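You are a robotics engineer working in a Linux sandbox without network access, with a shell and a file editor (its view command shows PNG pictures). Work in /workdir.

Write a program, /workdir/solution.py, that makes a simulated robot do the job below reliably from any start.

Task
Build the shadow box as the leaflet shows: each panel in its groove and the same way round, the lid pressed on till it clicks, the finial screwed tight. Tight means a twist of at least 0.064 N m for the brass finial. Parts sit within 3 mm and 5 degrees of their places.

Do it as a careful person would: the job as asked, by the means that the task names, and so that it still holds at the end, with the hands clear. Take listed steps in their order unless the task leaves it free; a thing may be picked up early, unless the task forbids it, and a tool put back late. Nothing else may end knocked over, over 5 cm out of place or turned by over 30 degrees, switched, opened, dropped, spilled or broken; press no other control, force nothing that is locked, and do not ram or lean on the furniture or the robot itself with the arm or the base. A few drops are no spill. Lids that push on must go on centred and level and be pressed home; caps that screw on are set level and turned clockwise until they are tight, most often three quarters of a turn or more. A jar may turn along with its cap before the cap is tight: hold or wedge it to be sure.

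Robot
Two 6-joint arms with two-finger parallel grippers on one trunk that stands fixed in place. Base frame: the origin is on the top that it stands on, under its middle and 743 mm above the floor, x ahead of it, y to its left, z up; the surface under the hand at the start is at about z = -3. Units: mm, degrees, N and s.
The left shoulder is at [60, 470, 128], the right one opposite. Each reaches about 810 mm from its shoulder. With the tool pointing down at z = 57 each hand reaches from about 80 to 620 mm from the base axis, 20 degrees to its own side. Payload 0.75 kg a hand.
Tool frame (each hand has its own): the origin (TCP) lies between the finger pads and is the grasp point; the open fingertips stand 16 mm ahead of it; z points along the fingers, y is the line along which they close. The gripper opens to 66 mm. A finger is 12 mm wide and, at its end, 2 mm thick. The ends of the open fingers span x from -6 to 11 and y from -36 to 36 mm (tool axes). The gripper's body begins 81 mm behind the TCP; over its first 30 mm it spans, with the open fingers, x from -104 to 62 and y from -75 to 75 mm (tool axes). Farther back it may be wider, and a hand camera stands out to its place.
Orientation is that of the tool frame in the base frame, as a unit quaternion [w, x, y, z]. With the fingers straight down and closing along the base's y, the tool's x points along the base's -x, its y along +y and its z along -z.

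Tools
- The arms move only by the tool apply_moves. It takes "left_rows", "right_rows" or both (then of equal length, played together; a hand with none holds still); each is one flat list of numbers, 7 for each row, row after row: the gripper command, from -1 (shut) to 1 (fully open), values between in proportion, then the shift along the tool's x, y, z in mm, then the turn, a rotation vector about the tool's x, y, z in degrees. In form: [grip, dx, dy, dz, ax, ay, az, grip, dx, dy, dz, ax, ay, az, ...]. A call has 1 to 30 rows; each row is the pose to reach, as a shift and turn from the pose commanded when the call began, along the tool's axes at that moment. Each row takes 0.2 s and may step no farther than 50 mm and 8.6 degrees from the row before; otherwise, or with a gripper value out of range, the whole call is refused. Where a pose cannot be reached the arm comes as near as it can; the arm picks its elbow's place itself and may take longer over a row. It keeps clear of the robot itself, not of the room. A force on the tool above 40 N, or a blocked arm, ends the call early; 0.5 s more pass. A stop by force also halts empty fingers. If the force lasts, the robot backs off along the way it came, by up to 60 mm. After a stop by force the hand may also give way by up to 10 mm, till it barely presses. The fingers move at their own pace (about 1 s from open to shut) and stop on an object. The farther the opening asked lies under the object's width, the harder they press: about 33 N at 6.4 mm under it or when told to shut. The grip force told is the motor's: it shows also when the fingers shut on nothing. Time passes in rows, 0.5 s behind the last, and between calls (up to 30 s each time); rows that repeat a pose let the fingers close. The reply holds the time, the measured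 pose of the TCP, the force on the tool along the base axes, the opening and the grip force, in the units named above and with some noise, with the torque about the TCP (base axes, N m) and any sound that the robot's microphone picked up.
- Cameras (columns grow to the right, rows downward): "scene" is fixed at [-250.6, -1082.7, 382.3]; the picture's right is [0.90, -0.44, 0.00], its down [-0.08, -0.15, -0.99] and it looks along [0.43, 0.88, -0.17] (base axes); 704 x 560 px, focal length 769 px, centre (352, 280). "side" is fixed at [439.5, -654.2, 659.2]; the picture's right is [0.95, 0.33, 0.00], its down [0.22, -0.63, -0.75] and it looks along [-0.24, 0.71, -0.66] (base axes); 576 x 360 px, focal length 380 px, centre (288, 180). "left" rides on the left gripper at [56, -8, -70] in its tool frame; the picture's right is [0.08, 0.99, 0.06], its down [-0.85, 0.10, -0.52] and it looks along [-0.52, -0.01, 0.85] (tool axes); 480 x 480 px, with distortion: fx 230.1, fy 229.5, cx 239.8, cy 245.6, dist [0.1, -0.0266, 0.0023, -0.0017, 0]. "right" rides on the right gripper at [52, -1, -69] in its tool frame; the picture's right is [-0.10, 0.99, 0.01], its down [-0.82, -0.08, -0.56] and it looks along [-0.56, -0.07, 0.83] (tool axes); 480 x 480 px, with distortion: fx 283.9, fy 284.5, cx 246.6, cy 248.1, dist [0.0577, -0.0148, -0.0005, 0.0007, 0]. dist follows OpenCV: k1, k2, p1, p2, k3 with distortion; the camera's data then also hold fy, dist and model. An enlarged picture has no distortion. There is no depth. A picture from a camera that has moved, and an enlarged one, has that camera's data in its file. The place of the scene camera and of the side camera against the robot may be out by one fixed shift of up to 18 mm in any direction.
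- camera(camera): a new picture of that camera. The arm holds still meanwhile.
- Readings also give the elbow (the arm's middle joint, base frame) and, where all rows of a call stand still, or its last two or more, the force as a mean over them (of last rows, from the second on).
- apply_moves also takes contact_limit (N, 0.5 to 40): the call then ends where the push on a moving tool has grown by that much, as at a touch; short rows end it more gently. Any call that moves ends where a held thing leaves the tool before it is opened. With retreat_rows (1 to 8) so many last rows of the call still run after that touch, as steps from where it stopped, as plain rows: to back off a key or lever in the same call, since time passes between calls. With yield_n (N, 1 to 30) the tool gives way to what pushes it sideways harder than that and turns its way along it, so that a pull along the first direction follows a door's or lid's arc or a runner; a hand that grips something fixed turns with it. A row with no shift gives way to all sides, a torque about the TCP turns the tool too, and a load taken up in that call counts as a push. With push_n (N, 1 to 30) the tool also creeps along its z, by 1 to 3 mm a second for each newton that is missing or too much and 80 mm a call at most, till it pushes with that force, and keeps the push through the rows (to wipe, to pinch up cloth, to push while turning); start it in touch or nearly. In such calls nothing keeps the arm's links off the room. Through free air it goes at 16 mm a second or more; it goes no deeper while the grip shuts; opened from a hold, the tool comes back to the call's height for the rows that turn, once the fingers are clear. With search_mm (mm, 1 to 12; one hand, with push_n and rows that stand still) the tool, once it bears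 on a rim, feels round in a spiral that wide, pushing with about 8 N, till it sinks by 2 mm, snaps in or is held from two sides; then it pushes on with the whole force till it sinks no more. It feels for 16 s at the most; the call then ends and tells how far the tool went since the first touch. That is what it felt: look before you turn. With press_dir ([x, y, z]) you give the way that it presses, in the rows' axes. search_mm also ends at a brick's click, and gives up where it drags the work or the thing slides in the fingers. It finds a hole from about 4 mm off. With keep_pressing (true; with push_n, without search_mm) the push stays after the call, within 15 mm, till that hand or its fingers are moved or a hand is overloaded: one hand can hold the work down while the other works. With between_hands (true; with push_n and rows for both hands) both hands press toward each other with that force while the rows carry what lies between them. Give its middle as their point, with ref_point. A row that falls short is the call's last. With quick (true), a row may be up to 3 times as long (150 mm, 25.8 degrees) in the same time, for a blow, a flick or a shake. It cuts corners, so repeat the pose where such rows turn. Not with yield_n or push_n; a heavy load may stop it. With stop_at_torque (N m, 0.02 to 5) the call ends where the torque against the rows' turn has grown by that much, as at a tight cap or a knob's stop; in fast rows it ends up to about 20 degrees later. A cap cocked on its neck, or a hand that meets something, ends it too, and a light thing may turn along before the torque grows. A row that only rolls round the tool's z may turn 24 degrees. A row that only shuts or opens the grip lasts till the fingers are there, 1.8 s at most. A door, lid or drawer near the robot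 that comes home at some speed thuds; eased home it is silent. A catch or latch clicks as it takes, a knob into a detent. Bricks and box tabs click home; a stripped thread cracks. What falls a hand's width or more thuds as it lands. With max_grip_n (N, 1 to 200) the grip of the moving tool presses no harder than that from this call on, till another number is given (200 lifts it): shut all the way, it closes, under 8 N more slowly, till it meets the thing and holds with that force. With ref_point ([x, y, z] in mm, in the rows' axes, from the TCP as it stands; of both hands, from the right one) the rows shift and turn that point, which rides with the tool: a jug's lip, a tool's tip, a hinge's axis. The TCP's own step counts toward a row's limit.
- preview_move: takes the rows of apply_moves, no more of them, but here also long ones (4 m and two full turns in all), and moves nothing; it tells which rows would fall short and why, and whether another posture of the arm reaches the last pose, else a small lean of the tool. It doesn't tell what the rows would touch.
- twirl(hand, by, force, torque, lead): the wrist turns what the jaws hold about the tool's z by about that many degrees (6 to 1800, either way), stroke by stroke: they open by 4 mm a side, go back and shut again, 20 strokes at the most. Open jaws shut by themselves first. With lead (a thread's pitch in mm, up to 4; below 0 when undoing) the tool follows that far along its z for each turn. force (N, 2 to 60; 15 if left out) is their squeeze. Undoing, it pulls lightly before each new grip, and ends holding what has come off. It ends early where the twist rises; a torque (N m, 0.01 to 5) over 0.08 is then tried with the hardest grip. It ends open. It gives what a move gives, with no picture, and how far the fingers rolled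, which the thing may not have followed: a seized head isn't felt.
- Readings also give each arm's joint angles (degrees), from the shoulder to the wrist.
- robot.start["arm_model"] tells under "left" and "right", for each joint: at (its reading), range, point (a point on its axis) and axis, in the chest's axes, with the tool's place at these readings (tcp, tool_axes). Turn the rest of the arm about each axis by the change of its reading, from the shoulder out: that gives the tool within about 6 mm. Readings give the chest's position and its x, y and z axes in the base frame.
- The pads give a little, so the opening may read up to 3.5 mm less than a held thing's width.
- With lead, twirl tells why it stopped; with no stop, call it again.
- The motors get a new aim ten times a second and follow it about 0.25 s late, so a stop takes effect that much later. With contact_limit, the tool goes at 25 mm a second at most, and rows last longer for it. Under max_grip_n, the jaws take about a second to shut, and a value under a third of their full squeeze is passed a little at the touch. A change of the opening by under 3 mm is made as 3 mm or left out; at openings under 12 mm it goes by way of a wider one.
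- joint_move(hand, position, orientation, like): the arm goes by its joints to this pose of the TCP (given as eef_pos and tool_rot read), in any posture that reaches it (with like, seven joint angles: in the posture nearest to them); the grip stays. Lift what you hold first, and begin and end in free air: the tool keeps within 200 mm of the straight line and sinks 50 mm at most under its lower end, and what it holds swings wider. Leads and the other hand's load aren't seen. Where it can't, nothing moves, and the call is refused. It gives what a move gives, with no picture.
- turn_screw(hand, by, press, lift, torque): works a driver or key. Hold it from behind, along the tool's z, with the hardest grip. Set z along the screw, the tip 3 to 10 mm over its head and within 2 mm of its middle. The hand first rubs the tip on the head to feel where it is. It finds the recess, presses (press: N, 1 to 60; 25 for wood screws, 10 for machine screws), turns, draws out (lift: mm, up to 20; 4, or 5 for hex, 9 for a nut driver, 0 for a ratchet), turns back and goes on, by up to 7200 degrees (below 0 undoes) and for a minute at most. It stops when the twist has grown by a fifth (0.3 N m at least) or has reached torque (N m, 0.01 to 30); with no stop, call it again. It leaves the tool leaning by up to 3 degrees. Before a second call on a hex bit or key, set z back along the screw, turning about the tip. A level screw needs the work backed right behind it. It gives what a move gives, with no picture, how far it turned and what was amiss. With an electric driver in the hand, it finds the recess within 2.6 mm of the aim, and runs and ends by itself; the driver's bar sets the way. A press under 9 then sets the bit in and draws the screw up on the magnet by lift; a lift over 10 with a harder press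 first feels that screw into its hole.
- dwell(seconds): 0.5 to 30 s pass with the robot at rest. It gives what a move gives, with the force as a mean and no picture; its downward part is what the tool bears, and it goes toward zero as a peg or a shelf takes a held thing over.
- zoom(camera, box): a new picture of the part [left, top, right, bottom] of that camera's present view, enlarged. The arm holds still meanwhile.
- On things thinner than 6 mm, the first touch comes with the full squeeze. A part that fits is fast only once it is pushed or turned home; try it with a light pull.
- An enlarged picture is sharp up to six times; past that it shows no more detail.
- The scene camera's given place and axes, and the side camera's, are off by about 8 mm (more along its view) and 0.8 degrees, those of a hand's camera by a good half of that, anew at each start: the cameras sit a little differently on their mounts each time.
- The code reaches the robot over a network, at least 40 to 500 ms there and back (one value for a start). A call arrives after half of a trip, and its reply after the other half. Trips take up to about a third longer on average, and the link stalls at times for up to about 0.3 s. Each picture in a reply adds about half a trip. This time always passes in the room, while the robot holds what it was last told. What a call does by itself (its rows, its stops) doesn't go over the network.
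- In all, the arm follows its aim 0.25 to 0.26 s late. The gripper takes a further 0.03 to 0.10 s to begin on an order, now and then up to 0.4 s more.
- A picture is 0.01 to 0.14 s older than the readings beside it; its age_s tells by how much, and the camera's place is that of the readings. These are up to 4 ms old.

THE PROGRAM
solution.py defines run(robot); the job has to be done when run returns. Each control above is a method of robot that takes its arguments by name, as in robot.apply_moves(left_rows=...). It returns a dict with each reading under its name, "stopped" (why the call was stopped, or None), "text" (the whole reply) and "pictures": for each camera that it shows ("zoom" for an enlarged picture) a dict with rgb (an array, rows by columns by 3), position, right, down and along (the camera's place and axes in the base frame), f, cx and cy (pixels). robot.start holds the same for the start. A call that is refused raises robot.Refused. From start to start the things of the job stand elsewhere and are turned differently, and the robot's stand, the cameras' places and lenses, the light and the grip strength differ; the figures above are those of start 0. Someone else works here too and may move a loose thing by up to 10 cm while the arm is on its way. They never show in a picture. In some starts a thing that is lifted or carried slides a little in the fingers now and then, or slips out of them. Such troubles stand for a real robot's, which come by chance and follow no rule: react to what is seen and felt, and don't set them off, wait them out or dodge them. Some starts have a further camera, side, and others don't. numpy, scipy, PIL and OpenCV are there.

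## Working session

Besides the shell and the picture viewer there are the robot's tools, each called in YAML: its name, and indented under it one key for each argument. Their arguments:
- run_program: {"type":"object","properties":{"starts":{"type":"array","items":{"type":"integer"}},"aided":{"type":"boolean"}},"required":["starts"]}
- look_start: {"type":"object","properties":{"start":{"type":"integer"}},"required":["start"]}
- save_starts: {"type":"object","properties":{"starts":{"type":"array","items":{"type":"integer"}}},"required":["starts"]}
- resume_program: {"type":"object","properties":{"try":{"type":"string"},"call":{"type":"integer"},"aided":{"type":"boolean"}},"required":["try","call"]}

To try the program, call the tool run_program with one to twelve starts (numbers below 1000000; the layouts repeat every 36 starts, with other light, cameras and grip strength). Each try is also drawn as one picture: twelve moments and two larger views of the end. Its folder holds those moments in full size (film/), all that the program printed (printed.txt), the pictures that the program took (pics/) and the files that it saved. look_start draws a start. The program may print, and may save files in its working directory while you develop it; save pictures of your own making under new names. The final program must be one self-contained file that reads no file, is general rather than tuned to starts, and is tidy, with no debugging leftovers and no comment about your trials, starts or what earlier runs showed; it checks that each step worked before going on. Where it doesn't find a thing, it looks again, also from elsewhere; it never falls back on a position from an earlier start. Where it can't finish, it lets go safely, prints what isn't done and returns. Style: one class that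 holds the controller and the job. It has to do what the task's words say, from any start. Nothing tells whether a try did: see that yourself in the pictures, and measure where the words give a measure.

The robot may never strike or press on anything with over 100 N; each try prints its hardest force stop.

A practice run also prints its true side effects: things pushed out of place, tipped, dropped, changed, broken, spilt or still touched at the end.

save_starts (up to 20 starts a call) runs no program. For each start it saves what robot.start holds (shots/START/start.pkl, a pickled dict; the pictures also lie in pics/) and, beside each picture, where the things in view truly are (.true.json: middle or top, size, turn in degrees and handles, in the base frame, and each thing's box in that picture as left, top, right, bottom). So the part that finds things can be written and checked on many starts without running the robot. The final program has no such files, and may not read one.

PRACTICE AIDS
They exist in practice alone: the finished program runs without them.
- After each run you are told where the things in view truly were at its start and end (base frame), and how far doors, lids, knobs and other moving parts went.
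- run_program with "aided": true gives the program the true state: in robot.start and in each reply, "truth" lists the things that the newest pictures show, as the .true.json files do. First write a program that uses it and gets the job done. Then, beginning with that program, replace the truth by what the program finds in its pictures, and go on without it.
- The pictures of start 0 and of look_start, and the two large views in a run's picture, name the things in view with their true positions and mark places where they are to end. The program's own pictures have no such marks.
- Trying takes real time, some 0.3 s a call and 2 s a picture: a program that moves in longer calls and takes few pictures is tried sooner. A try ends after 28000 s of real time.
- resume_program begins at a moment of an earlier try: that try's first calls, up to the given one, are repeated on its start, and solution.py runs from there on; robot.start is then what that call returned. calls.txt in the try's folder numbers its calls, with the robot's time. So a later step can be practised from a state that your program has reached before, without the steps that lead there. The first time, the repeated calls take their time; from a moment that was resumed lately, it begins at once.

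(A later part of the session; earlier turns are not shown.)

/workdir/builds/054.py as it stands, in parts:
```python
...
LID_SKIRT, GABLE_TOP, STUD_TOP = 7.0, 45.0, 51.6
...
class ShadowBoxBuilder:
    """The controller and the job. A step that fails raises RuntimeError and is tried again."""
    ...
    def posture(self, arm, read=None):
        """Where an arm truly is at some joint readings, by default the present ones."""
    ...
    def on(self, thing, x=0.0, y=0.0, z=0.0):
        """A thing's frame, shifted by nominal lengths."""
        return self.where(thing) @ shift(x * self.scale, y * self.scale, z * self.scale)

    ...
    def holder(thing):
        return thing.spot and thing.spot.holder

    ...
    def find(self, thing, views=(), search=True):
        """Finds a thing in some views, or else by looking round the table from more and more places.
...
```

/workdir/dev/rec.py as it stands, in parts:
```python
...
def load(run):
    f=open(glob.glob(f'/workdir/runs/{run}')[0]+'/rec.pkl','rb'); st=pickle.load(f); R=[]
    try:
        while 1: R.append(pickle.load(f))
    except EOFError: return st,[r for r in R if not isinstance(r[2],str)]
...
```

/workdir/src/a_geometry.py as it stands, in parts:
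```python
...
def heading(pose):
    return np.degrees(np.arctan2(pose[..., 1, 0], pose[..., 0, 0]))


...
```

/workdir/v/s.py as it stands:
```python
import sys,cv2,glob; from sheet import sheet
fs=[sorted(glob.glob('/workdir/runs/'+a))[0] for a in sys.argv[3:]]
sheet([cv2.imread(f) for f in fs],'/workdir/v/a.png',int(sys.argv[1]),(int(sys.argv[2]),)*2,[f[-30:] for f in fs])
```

```bash
cd /workdir && tail -32 runs/054_start234/log.txt | cut -c1-170; echo ------; sed -n 200,216p runs/054_start236/log.txt | cut -c1-200; echo -----; sed -n 355,385p runs/054_start239/log.txt | cut -c1-170
```

```text
[561 t1289]   see 561 r lid 0.95 539 [-0.2  0.1 -0.  -0.   0.  -0.2] misfit 0.00
[561 t1289]   see 561 r finial 0.70 59 [ 0.   0.1 -0.3  0.2 -0.   0. ] misfit 0.14
[561 t1289] mark [0.1 0.5 4.4]
[561 t1289] > screw_finial cpu 119 scale 1.0170
[563 t1297] rolled 0.04 [0.1 3.3 6.3] [198.3  -0.1 175.5]
[566 t1304] rolled 0.09 [ 0.   2.1 10.5] [198.2  -0.2 175. ]
[567 t1309] rolled 0.05 [-0.6  3.8 11.7] [198.2  -0.2 174.4]
[575 t1326]   see 575 r lid 0.95 490 [ 0.1 -0.1 -0.  -0.1 -0.  -0. ] misfit 0.00
[579 t1337]   hover [ 1.   0.4 -0.   0. ] [-0.1  1.3  1.3  0.1] [-0.2  1.3  0.9  0.3] [-0.2 -0.2 -0.3  0.3]
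[580 t1339]   grip 19.20
[584 t1348] rolled 0.08 [-0.2 -2.7 13.6] [198.4  -0.2 175.1]
[585 t1352] rolled 0.06 [-1.1  1.3  8.9] [198.6  -0.2 174.7]
[586 t1357] rolled 0.06 [-0.2 -0.6  8.9] [198.4  -0.1 174.3]
[594 t1374]   see 594 r lid 0.96 492 [-0.  0. -0. -0. -0. -0.] misfit 0.00
[596 t1380]   hover [0.7 0.3 2.1 0. ] [-0.4 -0.5 -1.6  0. ]
[597 t1381]   grip 19.20
[599 t1388] rolled 0.04 [ 0.3 -1.  10.8] [198.2  -0.2 174.1]
[600 t1393] rolled 0.06 [1.1 0.2 8.1] [198.4   0.  174.1]
[601 t1398] rolled 0.06 [-0.8 -0.1  4.8] [198.3  -0.  173.8]
[609 t1414]   see 609 r lid 0.95 492 [-0.1 -0.   0.1 -0.   0.  -0. ] misfit 0.00
[610 t1417]   hover [ 0.2 -0.8 -0.3 -0.2]
[611 t1419]   grip 19.20
[615 t1428] rolled 0.08 [-0.1 -2.1 11.3] [199.   -0.5 171.8]
[616 t1433] rolled 0.05 [-0.2 -1.4  8. ] [198.   -0.6 170.9]
[618 t1440]   TEXT ['stopped in row 18 (left hand): the torque grew by the amount asked; the commanded pose is now the measured one']
[624 t1448] snug [ 0.  0. 11. 23. 30.] [ 0.3  1.  11.7]
[627 t1454] > check_finial cpu 120 scale 1.0170
[630 t1457]   see 630 r lid 0.96 514 [ 0.2  0.6  0.   0.2  0.  -0.2] misfit 0.01
[630 t1457]   see 630 r finial 0.83 84 [-0.7  1.5  0.8 -0.5 -0.3  0.1] misfit 0.47
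[630 t1457] seat [-0.8  1.   0.7]
[630 t1457] > clear_hands cpu 121 scale 1.0170
[635 t1472] END cpu 121
------
[315 t694]   see 315 l case 0.96 331 [ 0.1  0.  -0.  -0.  -0.  -0. ] misfit 4.91
[315 t694] seen [-72.1  -0.6  -6.7  71.   -0.8 -19.1]
[316 t696]   TEXT ['the left upper arm leant on something, up to 7 N']
[317 t698]   TEXT ['the left upper arm leant on something, up to 7 N']
[318 t700]   TEXT ['the left upper arm leant on something, up to 8 N']
[319 t701]   TEXT ['the left upper arm leant on something, up to 8 N']
[319 t701]   approach [-0.2  0.4  3.4 -0.1] [-0.  -0.2  1.6  0.2] [-0.3  1.   1.6  0.1] [-0.4  0.2 -0.1 -0.1]
[319 t701] deep [-72.3  -0.3 -71.8  71.3  -0.5 -72.1]
[320 t703]   TEXT ['the left upper arm leant on something, up to 8 N']
[320 t703] end [-71.8  -0.8 -87.8  71.8  -0.7 -87.8]
[321 t705]   TEXT ['the left upper arm leant on something, up to 7 N']
[322 t707]   TEXT ['the left upper arm leant on something, up to 7 N']
[323 t708]   TEXT ['the left upper arm leant on something, up to 14 N', 'stopped in row 4 (left hand): the arm was blocked; the commanded pose is now the measured one']
[323 t708] FAIL fit_panel stopped in row 4 (left hand): the arm was blocked; the commanded pose is now the measured one
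[323 t708] > recover forest panel cpu 97 scale 1.0263
[323 t708] > clear_hands cpu 97 scale 1.0263
[332 t726]   see 332 r case 0.98 587 [ 0.2  0.2  0.  -0.  -0.   0.4] misfit 1.96
-----
[699 t1656] rolled 0.09 [-0.7 -1.   9. ] [200.    4.3 158.2]
[700 t1660] rolled 0.04 [ 0.1 -0.1  7. ] [200.1   5.8 158. ]
[708 t1677]   see 708 r lid 0.88 326 [ 0.2  0.3 -0.  -0.  -0.  -0.1] misfit 0.00
[712 t1689]   hover [0.4 0.3 2.4 0. ] [-0.2 -0.2  2.4  0. ] [ 1.9 -0.7 -5.5 -0. ] [ 0.1  0.  -1.1 -0. ]
[713 t1691]   grip 17.50
[717 t1700] rolled 0.02 [ 0.7 -1.9  9. ] [200.8   5.2 158.7]
[718 t1705] rolled 0.10 [ 1.5 -2.2 13.2] [200.6   4.9 158.6]
[719 t1707]   TEXT ['stopped in row 5 (left hand): the torque grew by the amount asked; the commanded pose is now the measured one']
[728 t1719] snug [ 0.  0. 15. 19. 16. 18.  2.  5.  5.] [ 2.4 -0.9  7.5]
[731 t1724]   TEXT ['stopped in row 6 (left hand): the torque grew by the amount asked; the commanded pose is now the measured one']
[740 t1737]   TEXT ['stopped in row 2 (left hand): the held thing left the tool; the commanded pose is now the measured one']
[740 t1737] FAIL screw_finial stopped in row 2 (left hand): the held thing left the tool; the commanded pose is now the measured one
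[740 t1737] > recover finial cpu 115 scale 0.9554
[740 t1737] > clear_hands cpu 115 scale 0.9554
[753 t1763]   see 753 l case 0.96 307 [-1.7  4.8 -0.  -0.   0.   0.1] misfit 0.72
[754 t1768] > screw_finial cpu 115 scale 0.9554
[762 t1784]   see 762 r lid 0.91 428 [-1.1 -0.6  1.1 -0.1  0.5  0.1] misfit 0.01
[766 t1795]   see 766 r lid 0.95 353 [ 0.7  0.7 -0.5  0.2 -0.2 -0.3] misfit 1.10
[769 t1799]   see 769 r lid 0.96 387 [ 0.7 -0.5  0.3 -0.  -0.1 -0.1] misfit 0.00
[774 t1815]   hover [-1.9 -1.6  1.4 -0.3] [-0.4 -1.4 -1.7 -0.3] [-0.2 -0.3  3.   0.1] [ 0.9 -0.4  1.2  0.1] [-0.1 -0.5  0.3  0.1]
[775 t1817]   grip 17.50
[777 t1820]   TEXT ['stopped in row 3 (left hand): the torque grew by the amount asked; the commanded pose is now the measured one']
[794 t1842] snug [ 0.  0. 16. 15.  9. 13. 15. 11. 12.  6. 12.  9.  8.  3. 10.  8.] [ 0.2 -2.4  8.4]
[795 t1847]   TEXT ['stopped in row 12 (left hand): the torque grew by the amount asked; the commanded pose is now the measured one']
[800 t1854] snug [ 0.  0. 21. 23. 21.] [-0.5  1.7  8. ]
[803 t1860] > check_finial cpu 117 scale 0.9554
[806 t1863]   see 806 r lid 0.96 372 [-1.3  3.8  0.2  0.1  0.  -7.2] misfit 0.17
[806 t1863]   see 806 r finial 0.92 79 [-1.1  3.2  0.3 -0.4 -0.5  0.1] misfit 2.50
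[806 t1863] seat [ 0.3 -0.5  0.1]
[806 t1863] > clear_hands cpu 117 scale 0.9554
[810 t1873] END cpu 117
```

```bash
cd /workdir && ls runs/054_start234 | grep -v "^o[0-9]\|^state" | head -30; for s in runs/054_start*; do echo $s $(grep "mark" $s/log.txt | tail -1 | cut -d']' -f2-) $(grep -c rolled $s/log.txt) $(grep "> check_finial" $s/log.txt | tail -1 | awk '{print $NF}') $(grep "seat" $s/log.txt | tail -1| cut -d']' -f2-); done; sed -n '/> fit_finial/,/> screw_finial/p' runs/054_start234/log.txt | tail -22 | cut -c1-150; cat v/tz.py | head -40
```

```text
calls.txt
col.pkl
film
film.png
log.txt
pics
printed.txt
r183_sky.jpg
r187_sky.jpg
r192_sky.jpg
r223_hills.jpg
r227_hills.jpg
r233_hills.jpg
r265_village.jpg
r269_village.jpg
r276_village.jpg
r307_forest.jpg
r311_forest.jpg
r317_forest.jpg
r348_stag.jpg
r352_stag.jpg
r357_stag.jpg
r388_clear.jpg
r392_clear.jpg
r402_clear.jpg
rec.pkl
solution.py
runs/054_start228 mark [-0.2 1.3 4.6] 22 0.9519 seat [ 0.3 -0.4 -0.1]
runs/054_start229 mark [0. 0.9 5.1] 22 0.9696 seat [-0.4 0.3 -0.3]
runs/054_start230 mark [ 0.3 -1.2 5.2] 22 1.0309 seat [ 0.2 -0.2 -0.3]
runs/054_start231 mark [ 0. -0.2 4.7] 20 0.9441 seat [ 0.4 -0.4 -0.2]
runs/054_start232 mark [-0.1 -0.9 5.6] 25 0.9767 seat [ 0.6 -0.6 -0.6]
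runs/054_start233 mark [-0. 0.5 5.8] 22 1.0635 seat [-0.6 0.3 -0.4]
runs/054_start234 mark [0.1 0.5 4.4] 11 1.0170 seat [-0.8 1. 0.7]
runs/054_start235 mark [0.4 0.4 4.7] 19 0.9876 seat [-0.8 1. -0.6]
runs/054_start236 mark [-0.2 -0.9 4.2] 17 1.0269 seat [ 0.3 -0.7 -0.5]
runs/054_start237 mark [ 0. -0.6 3.9] 18 0.9310 seat [ 0.6 -0.8 -0.4]
runs/054_start238 mark [ 0.6 -0.7 4.7] 17 1.0579 seat [-0.4 0.5 -0.3]
runs/054_start239 mark [-0. 1. 5.1] 23 0.9554 seat [ 0.3 -0.5 0.1]
[501 t1164]   see 501 l finial 0.81 138 [ 0.3  0.2  0.3  0.   0.2 -0.1] misfit 0.19
[506 t1174]   approach [ 1.8 -1.9  1.5 -0.1] [-1.6  0.2 -1.4 -0.1] [-0.5  0.6 -0.6  0.2] [ 0.8 -0.   0.6  0.1]
[507 t1176]   grip 18.90
[512 t1189]   approach [0.6 0.4 0.6 0.3] [ 0.8  0.9 -0.1  0.5]
[515 t1195] > find finial cpu 110 scale 1.0170
[531 t1218]   see 531 l finial 0.88 127 [ 0.4  0.3  0.1 -0.1  0.9  0.4] misfit 0.05
[531 t1218]   see 528 l finial 0.87 132 [-0.2 -0.1  0.5  0.  -0.5 -0.1] misfit 0.51
[531 t1218] > pick left finial cpu 116 scale 1.0170
[536 t1233]   see 536 l finial 0.83 136 [-0.3 -0.  -0.3  0.   0.   0.1] misfit 0.15
[541 t1244]   approach [ 1.1 -0.1  2.1 -0.3] [-1.7  0.8 -0.7  0.1] [ 0.3 -0.5 -0.  -0. ] [ 0.2 -0.3  0.4  0.1]
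[542 t1245]   grip 19.40
[551 t1268]   see 551 r lid 0.96 635 [ 0.1 -0.8  0.5 -0.2  0.1  0.3] misfit 0.03
[551 t1268]   see 551 r finial 0.94 69 [ 0.  -1.   0.7  0.7 -0.   0. ] misfit 0.63
[555 t1279]   see 555 r lid 0.97 536 [-0.2 -0.3  0.1 -0.1  0.1 -0.1] misfit 1.19
[555 t1279]   see 555 r finial 0.81 55 [ 0.2  0.4 -0.2  0.   0.   0. ] misfit 0.19
[557 t1284]   hover [ 0.5 -1.8  2.2 -0.4] [-0.5 -0.2  1.1  0. ]
[557 t1284] mark [-0.2 -0.5 11.1]
[559 t1288] low [-0.1  0.5  4.7]
[561 t1289]   see 561 r lid 0.95 539 [-0.2  0.1 -0.  -0.   0.  -0.2] misfit 0.00
[561 t1289]   see 561 r finial 0.70 59 [ 0.   0.1 -0.3  0.2 -0.   0. ] misfit 0.14
[561 t1289] mark [0.1 0.5 4.4]
[561 t1289] > screw_finial cpu 119 scale 1.0170
import re,glob,sys
from off import *
import rec
for run in sys.argv[1:]:
    d='/workdir/runs/'+run; L=open(d+'/log.txt').read()
    n0=int(re.findall(r'\[(\d+) t\d+\] mark',L)[-1]); B=loadstate(f'{run}/state{n0}.pkl') if 0 else None
    D=pickle.load(open(f'{d}/state{n0}.pkl','rb'))[0]; B=ShadowBoxBuilder.__new__(ShadowBoxBuilder); B.__dict__.update(D)
    st,R=rec.load(run); arm=B.holder(B.finial); G=B.on(B.lid,z=GABLE_TOP); s=''
    for n,kind in re.findall(r'\[(\d+) t\d+\] +(rolled|snug|grip)',L[L.find('> screw_finial'):])[-14:]:
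        B.readings=o=R[int(n)-1][2]; T=inv(G)@B.posture(arm).tool
        s+=('\n   ' if kind=='grip' else '')+f" {kind[0]} z{T[2,3]-16:.1f} a{(heading(T)+180)%180-90:.0f} t{o[arm.name+'_wrist_torque'][2]*100:.0f};"
    print(run,f'{B.scale:.2f}',s)
```

```bash
cd /workdir && ./py v/tz.py 054_start234 054_start236 054_start238; grep "> check_finial" -A2 runs/054_start23[468]/log.txt | cut -c1-120; ls runs/054_start234 | grep "^o6[0-9][0-9]"; cat dev/pic.py | head -30; sed -n 1,60p src/b_shapes.py
```

```text
054_start234 1.02  r z4.8 a-40 t9; r z4.3 a38 t5;
    g z5.7 a-6 t3; r z4.9 a67 t8; r z4.5 a-40 t6; r z4.1 a38 t6;
    g z4.4 a-6 t-6; r z4.0 a67 t4; r z4.0 a-41 t6; r z3.7 a38 t6;
    g z2.9 a-7 t-1; r z1.7 a67 t8; r z0.7 a-40 t5; s z0.4 a32 t36;
054_start236 1.03  r z3.6 a-39 t4; r z3.1 a39 t3;
    g z5.8 a-6 t-8; r z4.9 a68 t4; r z4.6 a-40 t6; r z4.4 a38 t8;
    g z3.6 a-6 t-1; r z3.0 a68 t8; r z2.8 a-39 t7; r z2.5 a38 t3;
    g z4.6 a-6 t-2; r z4.6 a68 t6; r z3.8 a-40 t4; s z2.3 a61 t23;
054_start238 1.06  r z3.8 a-40 t3; r z3.3 a38 t6;
    g z6.9 a-6 t2; r z6.5 a67 t5; r z6.0 a-40 t4; r z5.9 a38 t5;
    g z4.3 a-6 t-8; r z4.1 a68 t9; r z3.6 a-40 t3; r z3.0 a38 t6;
    g z4.5 a-6 t0; r z4.2 a67 t7; r z3.8 a-40 t8; s z3.2 a71 t34;
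runs/054_start234/log.txt:[627 t1454] > check_finial cpu 120 scale 1.0170
runs/054_start234/log.txt-[630 t1457]   see 630 r lid 0.96 514 [ 0.2  0.6  0.   0.2  0.  -0.2] misfit 0.01
runs/054_start234/log.txt-[630 t1457]   see 630 r finial 0.83 84 [-0.7  1.5  0.8 -0.5 -0.3  0.1] misfit 0.47
--
runs/054_start236/log.txt:[782 t1626] > check_finial cpu 145 scale 1.0269
runs/054_start236/log.txt-[785 t1628]   see 785 r lid 0.96 840 [-0.   0.3 -0.4  0.  -0.  -0.1] misfit 0.00
runs/054_start236/log.txt-[785 t1628]   see 785 r finial 0.93 82 [-0.4  1.  -0.9 -0.2 -0.6  0.3] misfit 0.96
--
runs/054_start238/log.txt:[634 t1331] > check_finial cpu 127 scale 1.0579
runs/054_start238/log.txt-[637 t1334]   see 637 r lid 0.98 835 [ 0.   0.1  0.  -0.1  0.1 -0. ] misfit 0.00
runs/054_start238/log.txt-[637 t1334]   see 637 r finial 0.96 88 [-0.3  0.7 -0.3 -0.2  0.2  0. ] misfit 0.19
"pic.py out cols size RUN:call ..."
import sys; from rec import *; from sheet import sheet
ims=[];L={}
for a in sys.argv[4:]:
    r,cs=a.split(':')
    if r not in L: L[r]=load(r)[1]
    for c in cs.split(','):
        o=L[r][int(c)-1][2]; ims.append((r[-3:]+':'+c,cv2.imdecode(o['pictures']['zoom']['rgb'],1)[:,:,::-1]))
sheet([i for _,i in ims],sys.argv[1],int(sys.argv[2]),(int(sys.argv[3]),)*2,[l for l,_ in ims])
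# ---------------------------------------------------------------------------------------- shapes

# Colours against the table's: warmth, its fall with lightness, magenta, their spread; lightness, its spread.
PAINTS = np.array([
    [0.13, 0.0, 0.0, 0.09, 0.2, 0.3],
    [0.41, 0.25, -0.045, 0.15, 0.0, 1.5],
    [0.66, 0.2, 0.0, 0.18, 0.0, 1.5],
    [0.95, 0.0, 0.44, 0.35, 0.0, 9.0],
    [1.12, 0.0, -0.27, 0.32, 0.0, 9.0],
    [0.1, 0.0, 0.0, 0.3, -1.3, 0.45],
    [-0.48, 0.0, 0.08, 0.25, -0.9, 0.7],
    [0.19, 0.25, -0.02, 0.16, 0.0, 0.7],
    [0.05, 0.0, -0.3, 0.2, -0.8, 0.7],
    [0.6, 0.15, 0.02, 0.24, -0.8, 0.45],
    [0.0, 0.0, -0.02, 0.15, 0.1, 0.45],
    [0.5, 0.0, -0.1, 0.4, 0.0, 0.6]])
PAPER, WOOD, OAK, RED, BRASS, BLACK, NAVY, WHITE, GREEN, BROWN, FROST, YELLOW = range(len(PAINTS))

# Nominal sizes; the kit's common scale is measured.
CASE_TOP, CASE_FLOOR, CASE_INNER, CASE_OUTER, CASE_DEPTH = 112.2, 10.7, 70.75, 77.8, 35.5
GROOVES = 27.5 - 11 * np.arange(6)
PANEL_HALF, PANEL_HEIGHT, PANEL_TOP_IN_SLOT = 70.0, 100.0, 103.2
SLOT_ROWS = ((-25, 25, 75), (-75, -25, 25), (5, 45, 85), (-85, -45, -5))
LID_SKIRT, GABLE_TOP, STUD_TOP = 7.0, 45.0, 51.6
LID_SEAT = CASE_TOP - LID_SKIRT
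FINIAL_RADIUS, FINIAL_FOOT, FINIAL_POINT = 10.0, 8.0, 22.0
TIGHT = 0.064  # N m


def box(xs, ys, zs):
    return np.array(list(itertools.product(xs, ys, zs)), float)


def prism(outline, axis, ends):
    return np.vstack([np.insert(np.array(outline, float), axis, end, 1) for end in ends])


def ring(radius, sides=20):
    return radius * rz(np.arange(sides) * 360 / sides)[:, :2, 0]


def both(half):
    return -half, half


def solid(corners, paint=BLACK):
    planes = ConvexHull(corners).equations
    planes = planes[np.unique(np.round(planes, 3) + 0.0, axis=0, return_index=True)[1]]
    on = (np.abs(corners @ planes[:, :3].T + planes[:, 3]) < 1e-3).astype(int)
    return Record(corners=corners, planes=planes, paint=paint, edges=corners[np.argwhere(np.tril(on @ on.T > 1, -1))])


def wall(pose):
    return solid(apply(pose, box(both(900), (0, 400), both(900))))


def wire(solids, step):
    """Points on the edges of solids, about a step apart."""
    points = np.vstack([np.linspace(a, b, int(norm(b - a) / step) + 2) for part in solids for a, b in part.edges])
    return points[np.unique(points // (step / 3), axis=0, return_index=True)[1]]
```

```bash
cd /workdir && ./py dev/pic.py v/a.png 3 520 054_start234:630 054_start236:785 054_start238:637 && sed -n 60,159p src/b_shapes.py
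```

```text
    return points[np.unique(points // (step / 3), axis=0, return_index=True)[1]]


def distances(points, bodies):
    """How far points lie outside all of some bodies (solid, placing)."""
    flat = points.reshape(-1, 3).T
    gaps = [(planes[:, :3] @ flat + planes[:, 3:]).max(0) for planes in (b.planes @ inv(p) for b, p in bodies)]
    return np.min(gaps, 0).reshape(points.shape[:-1])


def case_shape():
    """Origin under its middle, the back wall at +y. The ribs come last."""
    walls = (CASE_FLOOR, CASE_TOP)
    parts = [box(both(88), both(45.9), (0, CASE_FLOOR)), box(both(CASE_INNER), (31.5, CASE_DEPTH), walls)]
    parts += [box((side * CASE_INNER, side * CASE_OUTER), both(CASE_DEPTH), walls) for side in (1, -1)]
    for side, middle in itertools.product((1, -1), range(-33, 34, 11)):
        outline = [(np.clip(middle + y, -CASE_DEPTH, 32), z)
                   for half, z in ((3.63, CASE_FLOOR), (3.63, CASE_TOP - 6.4), (1.63, CASE_TOP)) for y in both(half)]
        parts.append(prism(outline + [(-CASE_DEPTH, CASE_TOP)] * (middle == -33), 0, (side * 65.7, side * CASE_INNER)))
    return [solid(part, WOOD) for part in parts]


def panel_shape(paint, sill, *figures):
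    """Origin in the middle of its top edge, the front at -y. Figures stand on the frame's sill."""
    parts = [box(both(70), both(1.5), (89, 100)), box(both(70), both(1.5), (0, sill))]
    parts += [box((side * 61, side * 70), both(1.5), (sill, 89)) for side in (1, -1)]
    parts += [prism(np.reshape(figure, (-1, 2)), 1, both(1.5)) for figure in figures]
    return [solid(part - [0, 0, PANEL_HEIGHT], paint) for part in parts]


def panel_rim(inset):
    """Points all round a panel, some way in from its edges; those of the top edge come first."""
    corners = box(both(PANEL_HALF - inset), [0], (-inset, inset - PANEL_HEIGHT))[[0, 2, 3, 1, 0]]
    return np.linspace(corners[:-1], corners[1:], 21, axis=1)[:, 1::2].reshape(-1, 3)


def fir(x, height):
    return [np.array([(-half, foot), (0, tip), (half, foot)]) * height + (x, 18)
            for half, foot, tip in ((0.29, 0.07, 0.65), (0.22, 0.35, 0.85), (0.14, 0.62, 1))]


def lid_shape():
    """Origin in the middle of the skirt's lower rim."""
    plate, skirt = (LID_SKIRT, 12), (0, LID_SKIRT)
    parts = [box(both(62), both(9), plate)]
    for side in 1, -1:
        parts += [box(both(82.6), (side * 30, side * 40.1), plate), box((side * 62, side * 82.6), both(30), plate),
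                  box(both(82.6), (side * 36.1, side * 40.1), skirt), box((side * 78.6, side * 82.6), both(36.1), skirt)]
    gable = prism([(x, z) for half, z in ((76, 12), (76, 16), (11, GABLE_TOP)) for x in both(half)], 1, both(6))
    stud = prism(ring(2.45, 10), 2, (GABLE_TOP, STUD_TOP))
    return [solid(gable, RED), solid(stud, BRASS)] + [solid(part, WOOD) for part in parts]


def finial_shape():
    """Origin in the middle of its barrel, the point at +z."""
    profile = (FINIAL_RADIUS, -FINIAL_FOOT), (FINIAL_RADIUS, 8), (4.85, 13), (1, FINIAL_POINT)
    rings = [prism(ring(radius), 2, [z]) for radius, z in profile]
    return [solid(np.vstack(pair), BRASS) for pair in zip(rings, rings[1:])]


def leaflet_shape():
    """Origin under the middle of its front edge; it leans toward +y. The plan view is printed low on the right."""
    plan = prism([(z * 135 / 265 - y, z) for z in (10, 75) for y in (0, 0.2)], 0, (60, 190))
    return [solid(prism([(0, 0), (135, 265), (193, 0)], 0, both(210)), PAPER), solid(plan, OAK)]


@lru_cache(None)
def finger_shape(opening):
    sections = (((-0.5, 9.3), (-0.8, 1), 15), ((-12.8, 16.4), (2.5, 16.3), -20), ((-24, 22.5), (5, 30), -50))
    return [solid(np.vstack([box(xs, side * np.add(ys, opening / 2), [z]) for xs, ys, z in pair]))
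            for pair in zip(sections, sections[1:]) for side in (1, -1)]


# From the back groove to the front one, each as the leaflet shows it from the front.
PANELS = {
    'sky panel': [solid(box(both(70), both(1.5), (-100, 0)), NAVY),
                  solid(prism(ring(7.3, 12) + (33, -22.2), 1, (-1.51, -1.5)), YELLOW)],
    'hills panel': panel_shape(WHITE, 48, (-61, 48, -61, 63, -50, 66.5, -36, 69, -22, 65.5, 8, 48),
                               (6, 48, 28, 56.5, 46, 60, 61, 57.5, 61, 48)),
    'village panel': panel_shape(RED, 28, (-41, 28, -41, 43.5, -30, 51.5, -19, 43.5, -19, 28),
                                 (-14, 28, -14, 49, -4, 57, 6, 49, 6, 28), (14, 28, 14, 60, 19.5, 80, 25, 60, 25, 28),
                                 (25, 28, 25, 44, 36, 52.5, 48, 44, 48, 28)),
    'forest panel': panel_shape(GREEN, 18, *fir(-50, 58), *fir(-32.3, 26.5), *fir(52, 40)),
    'stag panel': panel_shape(BROWN, 10, (-9, 22, -9, 31, -5, 32.5, 14.5, 32.5, 14.5, 22),
                              (9.5, 32.5, 12.5, 39.5, 16, 41.5, 21.5, 39.5, 21.5, 35.5, 14.5, 32.5),
                              (12.5, 39.5, 8, 48, 10, 49, 15, 41), (14, 41, 16.7, 49, 19, 48, 16.5, 41),
                              *[(x - 1.6, 10, x - 1.6, 22, x + 1.6, 22, x + 1.6, 10) for x in (-7.3, -2.2, 7, 12.7)]),
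    'clear pane': [solid(box(both(70), both(1.5), (-11, 0)), FROST)],
}
HAND_BODY = [solid(box(both(22), both(74), (-112, -82))), solid(box((-104, 62), both(24), (-135, -83))),
             solid(box(both(28), both(32), (-230, -110)))]
# The robot's own mast and arm bases, and the nearest that walls or other things behind the bases can be.
FIXTURES = [solid(prism(ring(55, 8), 2, (-20, 110))),
            solid(np.vstack([box(both(25), both(25), [100]), box((-350, -150), both(25), [600])]))]
HOUSING = prism([(x, y) for x, half in ((-205, 100), (61, 100), (105, 56)) for y in both(half)], 2, (0, 85.4))
FIXTURES += [solid(part + (60, 470 * side, 0)) for side in (1, -1) for part in (
    box((-215, 106), both(108), (-20, 8)), 0.93 * HOUSING, prism(ring(66, 12), 2, (0, 150)))]
FIXTURES += [wall(shift(166, 595)), wall(shift(166, 595) @ rz(-14)), wall(shift(y=-670) @ rz(180))]
```

View /workdir/v/a.png

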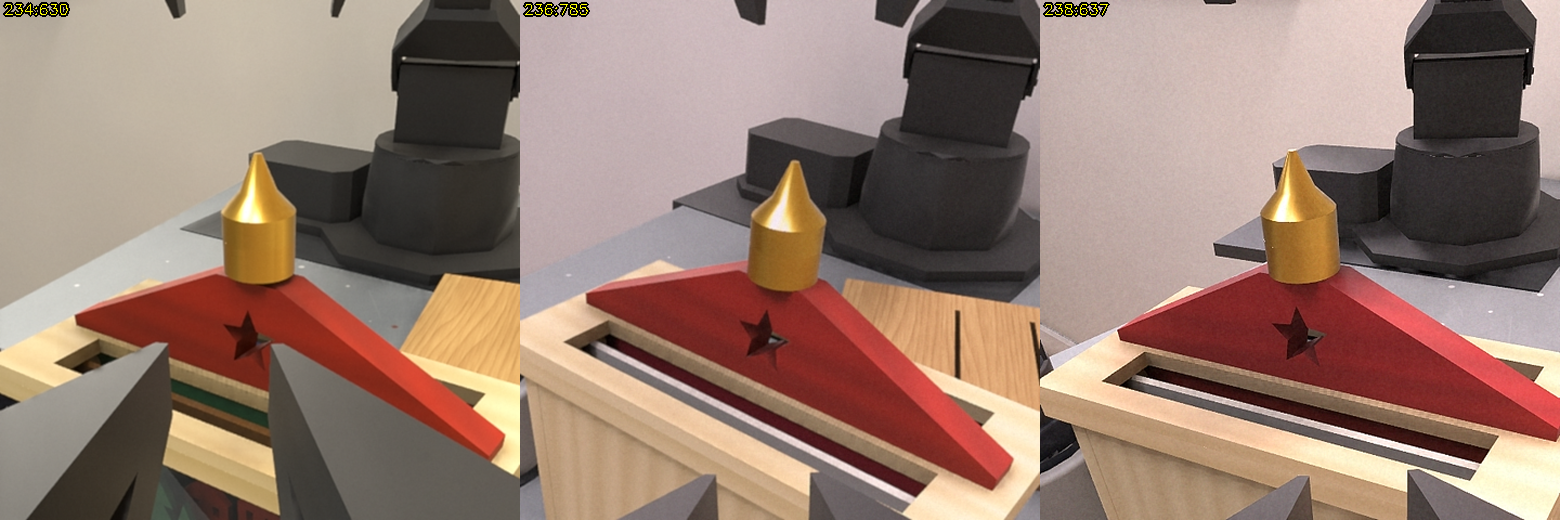

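```bash
cd /workdir && cat > v/tz2.py <<'E'
import re,glob,sys
from off import *
import rec
for run in sys.argv[1:]:
    d='/workdir/runs/'+run; L=open(d+'/log.txt').read()
    n0=int(re.findall(r'\[(\d+) t\d+\] mark',L)[-1])
    D=pickle.load(open(f'{d}/state{n0}.pkl','rb'))[0]; B=ShadowBoxBuilder.__new__(ShadowBoxBuilder); B.__dict__.update(D)
    st,R=rec.load(run); arm=B.holder(B.finial); G=B.on(B.lid,z=GABLE_TOP); s=''
    for n,kind in re.findall(r'\[(\d+) t\d+\] +(rolled|snug|grip|hover)',L[L.find('> screw_finial'):]):
        B.readings=o=R[int(n)-1][2]; T=inv(G)@B.posture(arm).tool
        s+=(' |' if kind=='hover' else '')+f" {kind[0]}{T[2,3]-16:.1f}"+(f"@{(heading(T)+180)%180-90:.0f}" if kind=='snug' else '')
    print(run[-3:],f'{B.scale:.2f}',s)
E
./py v/tz2.py $(cd runs; ls -d 054*); sed -n 1,60p src/a_geometry.py
```

```text
228 0.95  r5.5 r5.1 r4.6 | h6.0 g6.2 r5.9 r5.2 r4.7 | h7.0 g6.9 r6.7 r6.6 r6.0 | h7.6 g7.3 r7.3 r7.0 r6.8 | h5.8 g5.7 r5.9 r5.6 r4.9 | h5.0 g4.6 r4.2 r4.1 r3.4 | h6.3 g6.3 r6.1 r5.7 r5.1 | h4.7 g4.8 r4.5 s2.1@20
229 0.97  r7.1 r6.9 r6.6 | h7.6 g6.6 r6.2 r5.8 r5.3 | h7.2 g7.1 r6.7 r6.5 r6.1 | h7.2 g7.2 r6.9 r6.4 r6.1 | h4.5 g4.5 r4.0 s4.0@59 r3.6 r3.0 | h6.1 g6.1 r5.9 r5.7 r5.3 | h5.4 g5.4 r4.8 r4.6 r4.6 | h6.1 g5.5 r5.1 s4.3@26
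230 1.03  r7.9 r7.3 r7.0 | h5.8 g5.7 r5.3 r4.7 r4.4 | h4.4 g4.3 r3.6 r3.5 r3.0 | h6.1 g6.1 r5.6 r5.6 r5.2 | h4.7 g4.7 r4.2 r4.2 r3.6 | h6.1 g5.5 r5.4 r4.9 r4.5 | h5.8 g5.7 r5.4 r5.2 r4.9 | h6.5 g6.3 r6.2 s5.1@29
231 0.94  r5.8 r5.5 r4.9 | h4.5 g4.6 r4.0 r3.5 r3.3 | h5.4 g5.3 r4.6 r4.7 r4.1 | h7.6 g7.3 r7.0 r6.5 r6.3 | h6.4 g6.1 r5.6 r5.6 r5.0 | h6.6 g6.6 r5.8 r5.8 r5.3 | h6.7 g5.2 r4.7 r4.3 s3.0@71 s1.8@54
232 0.98  r6.7 r6.2 r5.9 | h5.3 g5.3 r4.9 r4.5 r4.3 | h4.8 g4.7 r4.1 r4.0 r3.0 | h6.3 g6.3 r5.9 r5.7 r5.4 | h7.1 g7.1 r6.7 r6.3 r6.1 | h6.5 g6.2 r6.1 r5.7 r5.4 | h5.4 g5.3 r5.0 r4.5 r4.5 s4.4@30 | h4.4 g4.5 r4.0 r3.8 r3.4 | h5.9 g5.5 r5.2 s3.9@44
233 1.06  r9.0 r8.7 r8.3 | h5.9 g4.8 r4.2 r3.9 r3.2 | h6.4 g6.4 r6.4 r5.6 r5.3 | h7.4 g7.1 r7.2 r6.3 r5.7 | h4.7 g3.9 r3.8 r3.2 r2.1 | h4.4 g3.1 r2.7 r1.6 r1.4 | h8.0 g8.0 r7.9 r7.5 r6.9 | h7.3 g6.8 r6.8 s5.7@11
234 1.02  r5.4 r4.8 r4.3 | h5.7 g5.7 r4.9 r4.5 r4.1 | h4.4 g4.4 r4.0 r4.0 r3.7 | h5.8 g2.9 r1.7 r0.7 s0.4@32
235 0.99  r5.2 r5.0 r4.8 | h6.6 g4.9 r4.6 r4.4 r4.1 | h5.7 g5.7 r5.4 r5.0 r4.7 | h7.0 g5.5 r5.2 r5.1 s5.1@-46 r4.9 | h6.1 g6.2 r5.8 r5.5 r5.3 | h7.5 g7.5 r7.2 r6.9 r6.9 | h6.6 g6.6 r6.2 s5.4@-27
236 1.03  r5.4 r5.1 r4.9 | h6.5 g6.5 r5.9 r5.3 r4.9 | h6.1 g4.3 r3.8 r3.6 r3.1 | h5.9 g5.8 r4.9 r4.6 r4.4 | h5.7 g3.6 r3.0 r2.8 r2.5 | h4.6 g4.6 r4.6 r3.8 s2.3@61
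237 0.93  r5.8 r5.6 r5.4 | h5.4 g5.3 r4.8 r4.6 r4.4 | h8.0 g7.5 r7.1 r6.8 r6.6 | h6.6 g6.6 r6.2 r6.0 r5.7 | h7.9 g8.0 r7.6 r6.9 r6.6 | h6.8 g5.2 r4.7 r4.2 r3.7 | h6.3 g6.3 s5.2@-32
238 1.06  r5.7 r5.4 r5.1 | h5.4 g5.4 r5.1 r4.8 r4.4 | h4.6 g4.5 r4.3 r3.8 r3.3 | h7.1 g6.9 r6.5 r6.0 r5.9 | h4.8 g4.3 r4.1 r3.6 r3.0 | h4.5 g4.5 r4.2 r3.8 s3.2@71
239 0.96  r5.2 r4.9 r4.4 | h6.3 g6.3 r5.7 r5.5 r5.2 | h6.3 g5.1 r4.6 r4.5 r4.3 s4.3@31 | h5.9 g5.9 r5.6 r5.4 r5.1 | h4.9 g4.9 r4.5 s4.5@60 r4.0 r3.6 | h7.7 g7.7 r7.5 r6.8 r6.8 | h5.0 g4.6 r4.3 r4.0 r3.8 | h4.9 g4.9 r4.5 r4.4 s2.0@-82 | h6.1 g6.2 s2.5@-45 s-1.6@61
"""Builds the shadow box: six panels into their grooves, the lid pressed on, the finial screwed tight.

Every part is a union of convex solids whose edges are fitted to the hand cameras' pictures. All
sightings go into one least-squares estimate, which also yields the errors of the joint readings and
of the camera mounts. One hand carries a part while the other hand's camera watches it.

Lengths are in mm and poses are 4 x 4 matrices. Angles are in degrees, except in twists
(a shift and a rotation vector in radians, six numbers).
"""
import itertools
from functools import lru_cache, partial
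from types import SimpleNamespace as Record

import cv2
import numpy as np
from numpy.linalg import inv, norm
from scipy import ndimage
from scipy.linalg import block_diag
from scipy.optimize import linear_sum_assignment
from scipy.spatial import ConvexHull
from scipy.spatial.transform import Rotation

# ---------------------------------------------------------------------------------------- poses


def shift(x=0.0, y=0.0, z=0.0):
    offset = np.stack(np.broadcast_arrays(x, y, z), -1)
    pose = np.tile(np.eye(4), offset.shape[:-1] + (1, 1))
    pose[..., :3, 3] = offset
    return pose


def turn(i, j, degrees):
    pose = shift(np.zeros(np.shape(degrees)))
    pose[..., i, i] = pose[..., j, j] = np.cos(np.radians(degrees))
    pose[..., j, i] = np.sin(np.radians(degrees))
    pose[..., i, j] = -pose[..., j, i]
    return pose


rx, ry, rz = partial(turn, 1, 2), partial(turn, 2, 0), partial(turn, 0, 1)
DOWN = ry(180)
FLIPS = np.array([np.eye(4), rx(180), ry(180), rz(180)])
UP = np.array([0, 0, 1.0])


def apply(pose, points):
    """Points taken through a pose, or through each of a stack of poses."""
    offset = pose[:3, 3] if pose.ndim == 2 else pose[..., None, :3, 3]
    return np.asarray(points, float) @ np.swapaxes(pose[..., :3, :3], -1, -2) + offset


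def twist(goal, pose):
    """The shift and the turn about its own origin that take pose to goal."""
    return np.r_[goal[:3, 3] - pose[:3, 3], Rotation.from_matrix(goal[:3, :3] @ pose[:3, :3].T).as_rotvec()]


def nudge(pose, step):
    moved = shift(*(pose[:3, 3] + step[:3]))
    moved[:3, :3] = cv2.Rodrigues(np.asarray(step[3:], float))[0] @ pose[:3, :3]
```

```bash
cd /workdir && grep -l "leant" runs/0[345]*/log.txt; grep -h "TEXT" runs/04[479]*/log.txt runs/054*/log.txt | sed 's/.*TEXT//; s/[0-9]\+/N/g' | sort | uniq -c | sort -rn | cut -c1-220 | head -20; sed -n 188,201p runs/054_start236/log.txt | cut -c1-160; ls runs/054_start236 | grep "state3"; sed -n 60,160p src/a_geometry.py
```

```text
runs/047_start206/log.txt
runs/054_start236/log.txt
     36  ['heard: snap']
     35  ['stopped in row N (left hand): the torque grew by the amount asked; the commanded pose is now the measured one']
     16  ['the left upper arm leant on something, up to N N']
     11  ['stopped in row N (left hand): the held thing left the tool; the commanded pose is now the measured one']
     10  ['stopped in row N (left hand): the force on the tool passed its limit at N N (the readings are from after the stop); the commanded pose is now the measured one']
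      5  ['stopped in row N (right hand): the held thing left the tool; the commanded pose is now the measured one']
      2  ['heard: thud', 'stopped in row N (right hand): the held thing left the tool; the commanded pose is now the measured one']
      2  ['heard: thud', 'stopped in row N (left hand): the held thing left the tool; the commanded pose is now the measured one']
      1  ['the left upper arm leant on something, up to N N', 'stopped in row N (left hand): the arm was blocked; the commanded pose is now the measured one']
      1  ['heard: thud, thud', 'stopped in row N (left hand): the held thing left the tool; the commanded pose is now the measured one']
      1  ['heard: thud']
[306 t680]   TEXT ['the left upper arm leant on something, up to 10 N']
[308 t682]   see 308 l forest panel 0.74 534 [ 0.   0.  -0.1  0.   0.  -0. ] misfit 0.33
[308 t682]   see 308 l case 0.96 308 [ 0.1  0.1  0.   0.  -0.  -0. ] misfit 3.94
[309 t684]   TEXT ['the left upper arm leant on something, up to 11 N']
[310 t686]   TEXT ['the left upper arm leant on something, up to 10 N']
[311 t688]   TEXT ['the left upper arm leant on something, up to 9 N']
[311 t688]   hover [ 2.  -0.6 -1.6  0.2] [-0.8  0.1  0.   0. ] [-0.4 -0.8 -0.6  0. ]
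[312 t690]   TEXT ['the left upper arm leant on something, up to 8 N']
[312 t690] in [-73.3  -0.4   8.3  69.8  -0.5  -5. ]
[313 t693]   TEXT ['the left upper arm leant on something, up to 8 N']
[313 t693] down [-72.3  -0.5  -6.7  70.9  -0.9 -19.1]
[315 t694]   see 315 l forest panel 0.75 657 [-0.   0.   0.1  0.  -0.   0. ] misfit 0.16
[315 t694]   see 315 l case 0.96 331 [ 0.1  0.  -0.  -0.  -0.  -0. ] misfit 4.91
[315 t694] seen [-72.1  -0.6  -6.7  71.   -0.8 -19.1]
state323.pkl
state333.pkl
state337.pkl
state376.pkl
    moved[:3, :3] = cv2.Rodrigues(np.asarray(step[3:], float))[0] @ pose[:3, :3]
    return moved


def swing(axes, pivots, point):
    """Twists at a point (columns) for one radian about each of some axes."""
    return np.hstack([np.cross(axes, point - pivots), axes]).T


def unit(vectors):
    return vectors / norm(vectors, axis=-1, keepdims=True)


def angle(a, b):
    return np.degrees(np.arccos(np.clip((unit(a) * unit(b)).sum(-1), -1, 1)))


def heading(pose):
    return np.degrees(np.arctan2(pose[..., 1, 0], pose[..., 0, 0]))


def lean(pose):
    return angle(pose[..., :3, 2], UP)


def grid(*values):
    return [a.ravel() for a in np.meshgrid(*values, indexing='ij')]


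# ---------------------------------------------------------------------------------------- the arms

SIDES = {'left': 1, 'right': -1}
UPPER_ARM, FOREARM, HAND = np.hypot(300, 60), 300.0, 199.7
BEND = np.degrees(np.arctan2(60, 300))
JOINT_LOW = np.array([-150, -45, 28, -110, 12, -168])
JOINT_HIGH = np.array([150, 63, 168, 110, 119, 168])
LEEWAY = np.array([5, 5, 10, 5, 5, 5])  # by which a move may pass the limits that plans keep to
RAISED = np.array([0, -3, 68, 0, 108, 0])
STROKE = 158  # the tool rolls so far either way when it screws
EMPTY = 0.5  # shut fingers read less than this
FINGERTIP = np.array([4.4, 0, 15])  # between the ends of the fingers, in the tool's frame
AWKWARD = 150  # a hold that costs more than this is not tried
NARROW = 13  # an opening at which the fingers hide little
SAG = np.array([0, -0.17, -0.13, -0.6, -0.6, 0])  # degrees of command per N m of weight
FRICTION = np.array([0.3, 0.45, 0.35, 0.08, 0.05, 0.2])  # degrees by which a joint trails its command


def links(shoulder, q):
    """Frames of the waist, upper arm, forearm, forearm roll, wrist and tool for joint angles q."""
    q = np.moveaxis(q, -1, 0)
    waist = shift(*shoulder) @ rz(q[0])
    upper = waist @ ry(q[1])
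    fore = upper @ shift(60, 0, 300) @ ry(q[2])
    roll = fore @ shift(z=FOREARM) @ rz(q[3])
    wrist = roll @ ry(q[4])
    return np.array([waist, upper, fore, roll, wrist, wrist @ shift(z=HAND) @ rz(q[5])])


def joint_axes(frames):
    return frames[range(6), :3, [2, 1, 1, 2, 1, 2]], frames[:, :3, 3]


def solve_joints(shoulder, tool):
    """Joint angles for a tool pose, elbow up. Beyond reach the elbow comes out straight."""
    wrist = tool[..., :3, 3] - HAND * tool[..., :3, 2] - shoulder
    span = norm(wrist, axis=-1)
    waist = np.degrees(np.arctan2(wrist[..., 1], wrist[..., 0]))
    slope, at_shoulder, at_wrist = np.degrees(np.arccos(np.clip([
        wrist[..., 2] / span,
        (span ** 2 + UPPER_ARM ** 2 - FOREARM ** 2) / (2 * span * UPPER_ARM),
        (span ** 2 + FOREARM ** 2 - UPPER_ARM ** 2) / (2 * span * FOREARM)], -1, 1)))
    rest = ry(-slope - at_wrist) @ rz(-waist) @ tool
    return np.stack([waist, slope - at_shoulder - BEND, at_shoulder + at_wrist + BEND, *np.degrees([
        np.arctan2(rest[..., 1, 2], rest[..., 0, 2]), np.arccos(np.clip(rest[..., 2, 2], -1, 1)),
        np.arctan2(rest[..., 2, 1], -rest[..., 2, 0])])], -1)


def within_limits(q, slack=0.0):
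    return ((q > JOINT_LOW - slack) & (q < JOINT_HIGH + slack)).all(-1)


def weight_torques(frames):
    axes, pivots = joint_axes(frames)
    torques = np.zeros(6)
    for link, kg, middle in (1, 0.8, (30, 0, 150)), (2, 0.75, (0, 0, 150)), (5, 0.9, (-8, 0, -110)):
        torques[:link + 1] -= 9.8e-3 * kg * swing(axes, pivots, apply(frames[link], middle))[2, :link + 1]
    return torques


def arm_balls(frames, opening, tips=True):
    """Balls (middles, radii) that cover an arm, with or without its fingertips. Those of the hand come last."""
    hand = [(0, 0, -150, 38), (0, 0, -100, 35), (48, 0, -88, 30), (-78, 0, -110, 36), (-40, 0, -130, 35)]
    for side in 1, -1:
        hand += [(0, 50 * side, -100, 30)]
        hand += [(x, side * (opening / 2 + y), z, r) for x, y, z, r in
                 [(0, 18, -50, 24)] + [(0, 11, -20, 14), (2, 5, 0, 8), (2, 2, 11, 5)] * tips]
    groups = ((1, [(0, 0, 220, 32), (0, 0, 295, 30)]), (2, [(0, 0, z, 38) for z in range(0, 301, 60)]), (5, hand))
    return (np.concatenate([apply(frames[link], np.array(balls)[:, :3]) for link, balls in groups], -2),
            np.array([ball[3] for _, balls in groups for ball in balls]))
```

```bash
cd /workdir && grep -n "leant" runs/047_start206/log.txt | cut -c1-120 | head -3; cat > v/q.py <<'E'
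import re,glob,sys
from off import *
import rec
np.set_printoptions(precision=1,suppress=True,linewidth=200)
for run,ns in ('054_start236',(305,306,310,322,323,324)),('047_start206',None):
    L=open('/workdir/runs/'+run+'/log.txt').read()
    ns=ns or [int(n) for n in re.findall(r'\[(\d+) t\d+\] +TEXT .*leant',L)]
    st,R=rec.load(run)
    for n in ns:
        o=R[n-1][2]; print(run,n,R[n-1][0],np.array(o['left_joint angles']),np.array(o['left_elbow']),np.array(o['left_eef_pos']))
E
./py v/q.py; ./py v/s.py 2 700 054_start236/film/$(ls runs/054_start236/film | sed -n 5p) 054_start236/film/$(ls runs/054_start236/film | sed -n 6p); ls runs/054_start236/film
```

```text
178:[302 t636]   TEXT ['the left upper arm leant on something, up to 7 N']
00_0s.png
01_35s.png
02_113s.png
03_163s.png
04_249s.png
05_374s.png
06_576s.png
07_794s.png
08_981s.png
09_1147s.png
10_1415s.png
11_1642s.pngTraceback (most recent call last):
  File "/workdir/v/q.py", line 10, in <module>
    o=R[n-1][2]; print(run,n,R[n-1][0],np.array(o['left_joint angles']),np.array(o['left_elbow']),np.array(o['left_eef_pos']))
                                                ~^^^^^^^^^^^^^^^^^^^^^
KeyError: 'left_joint angles'
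```

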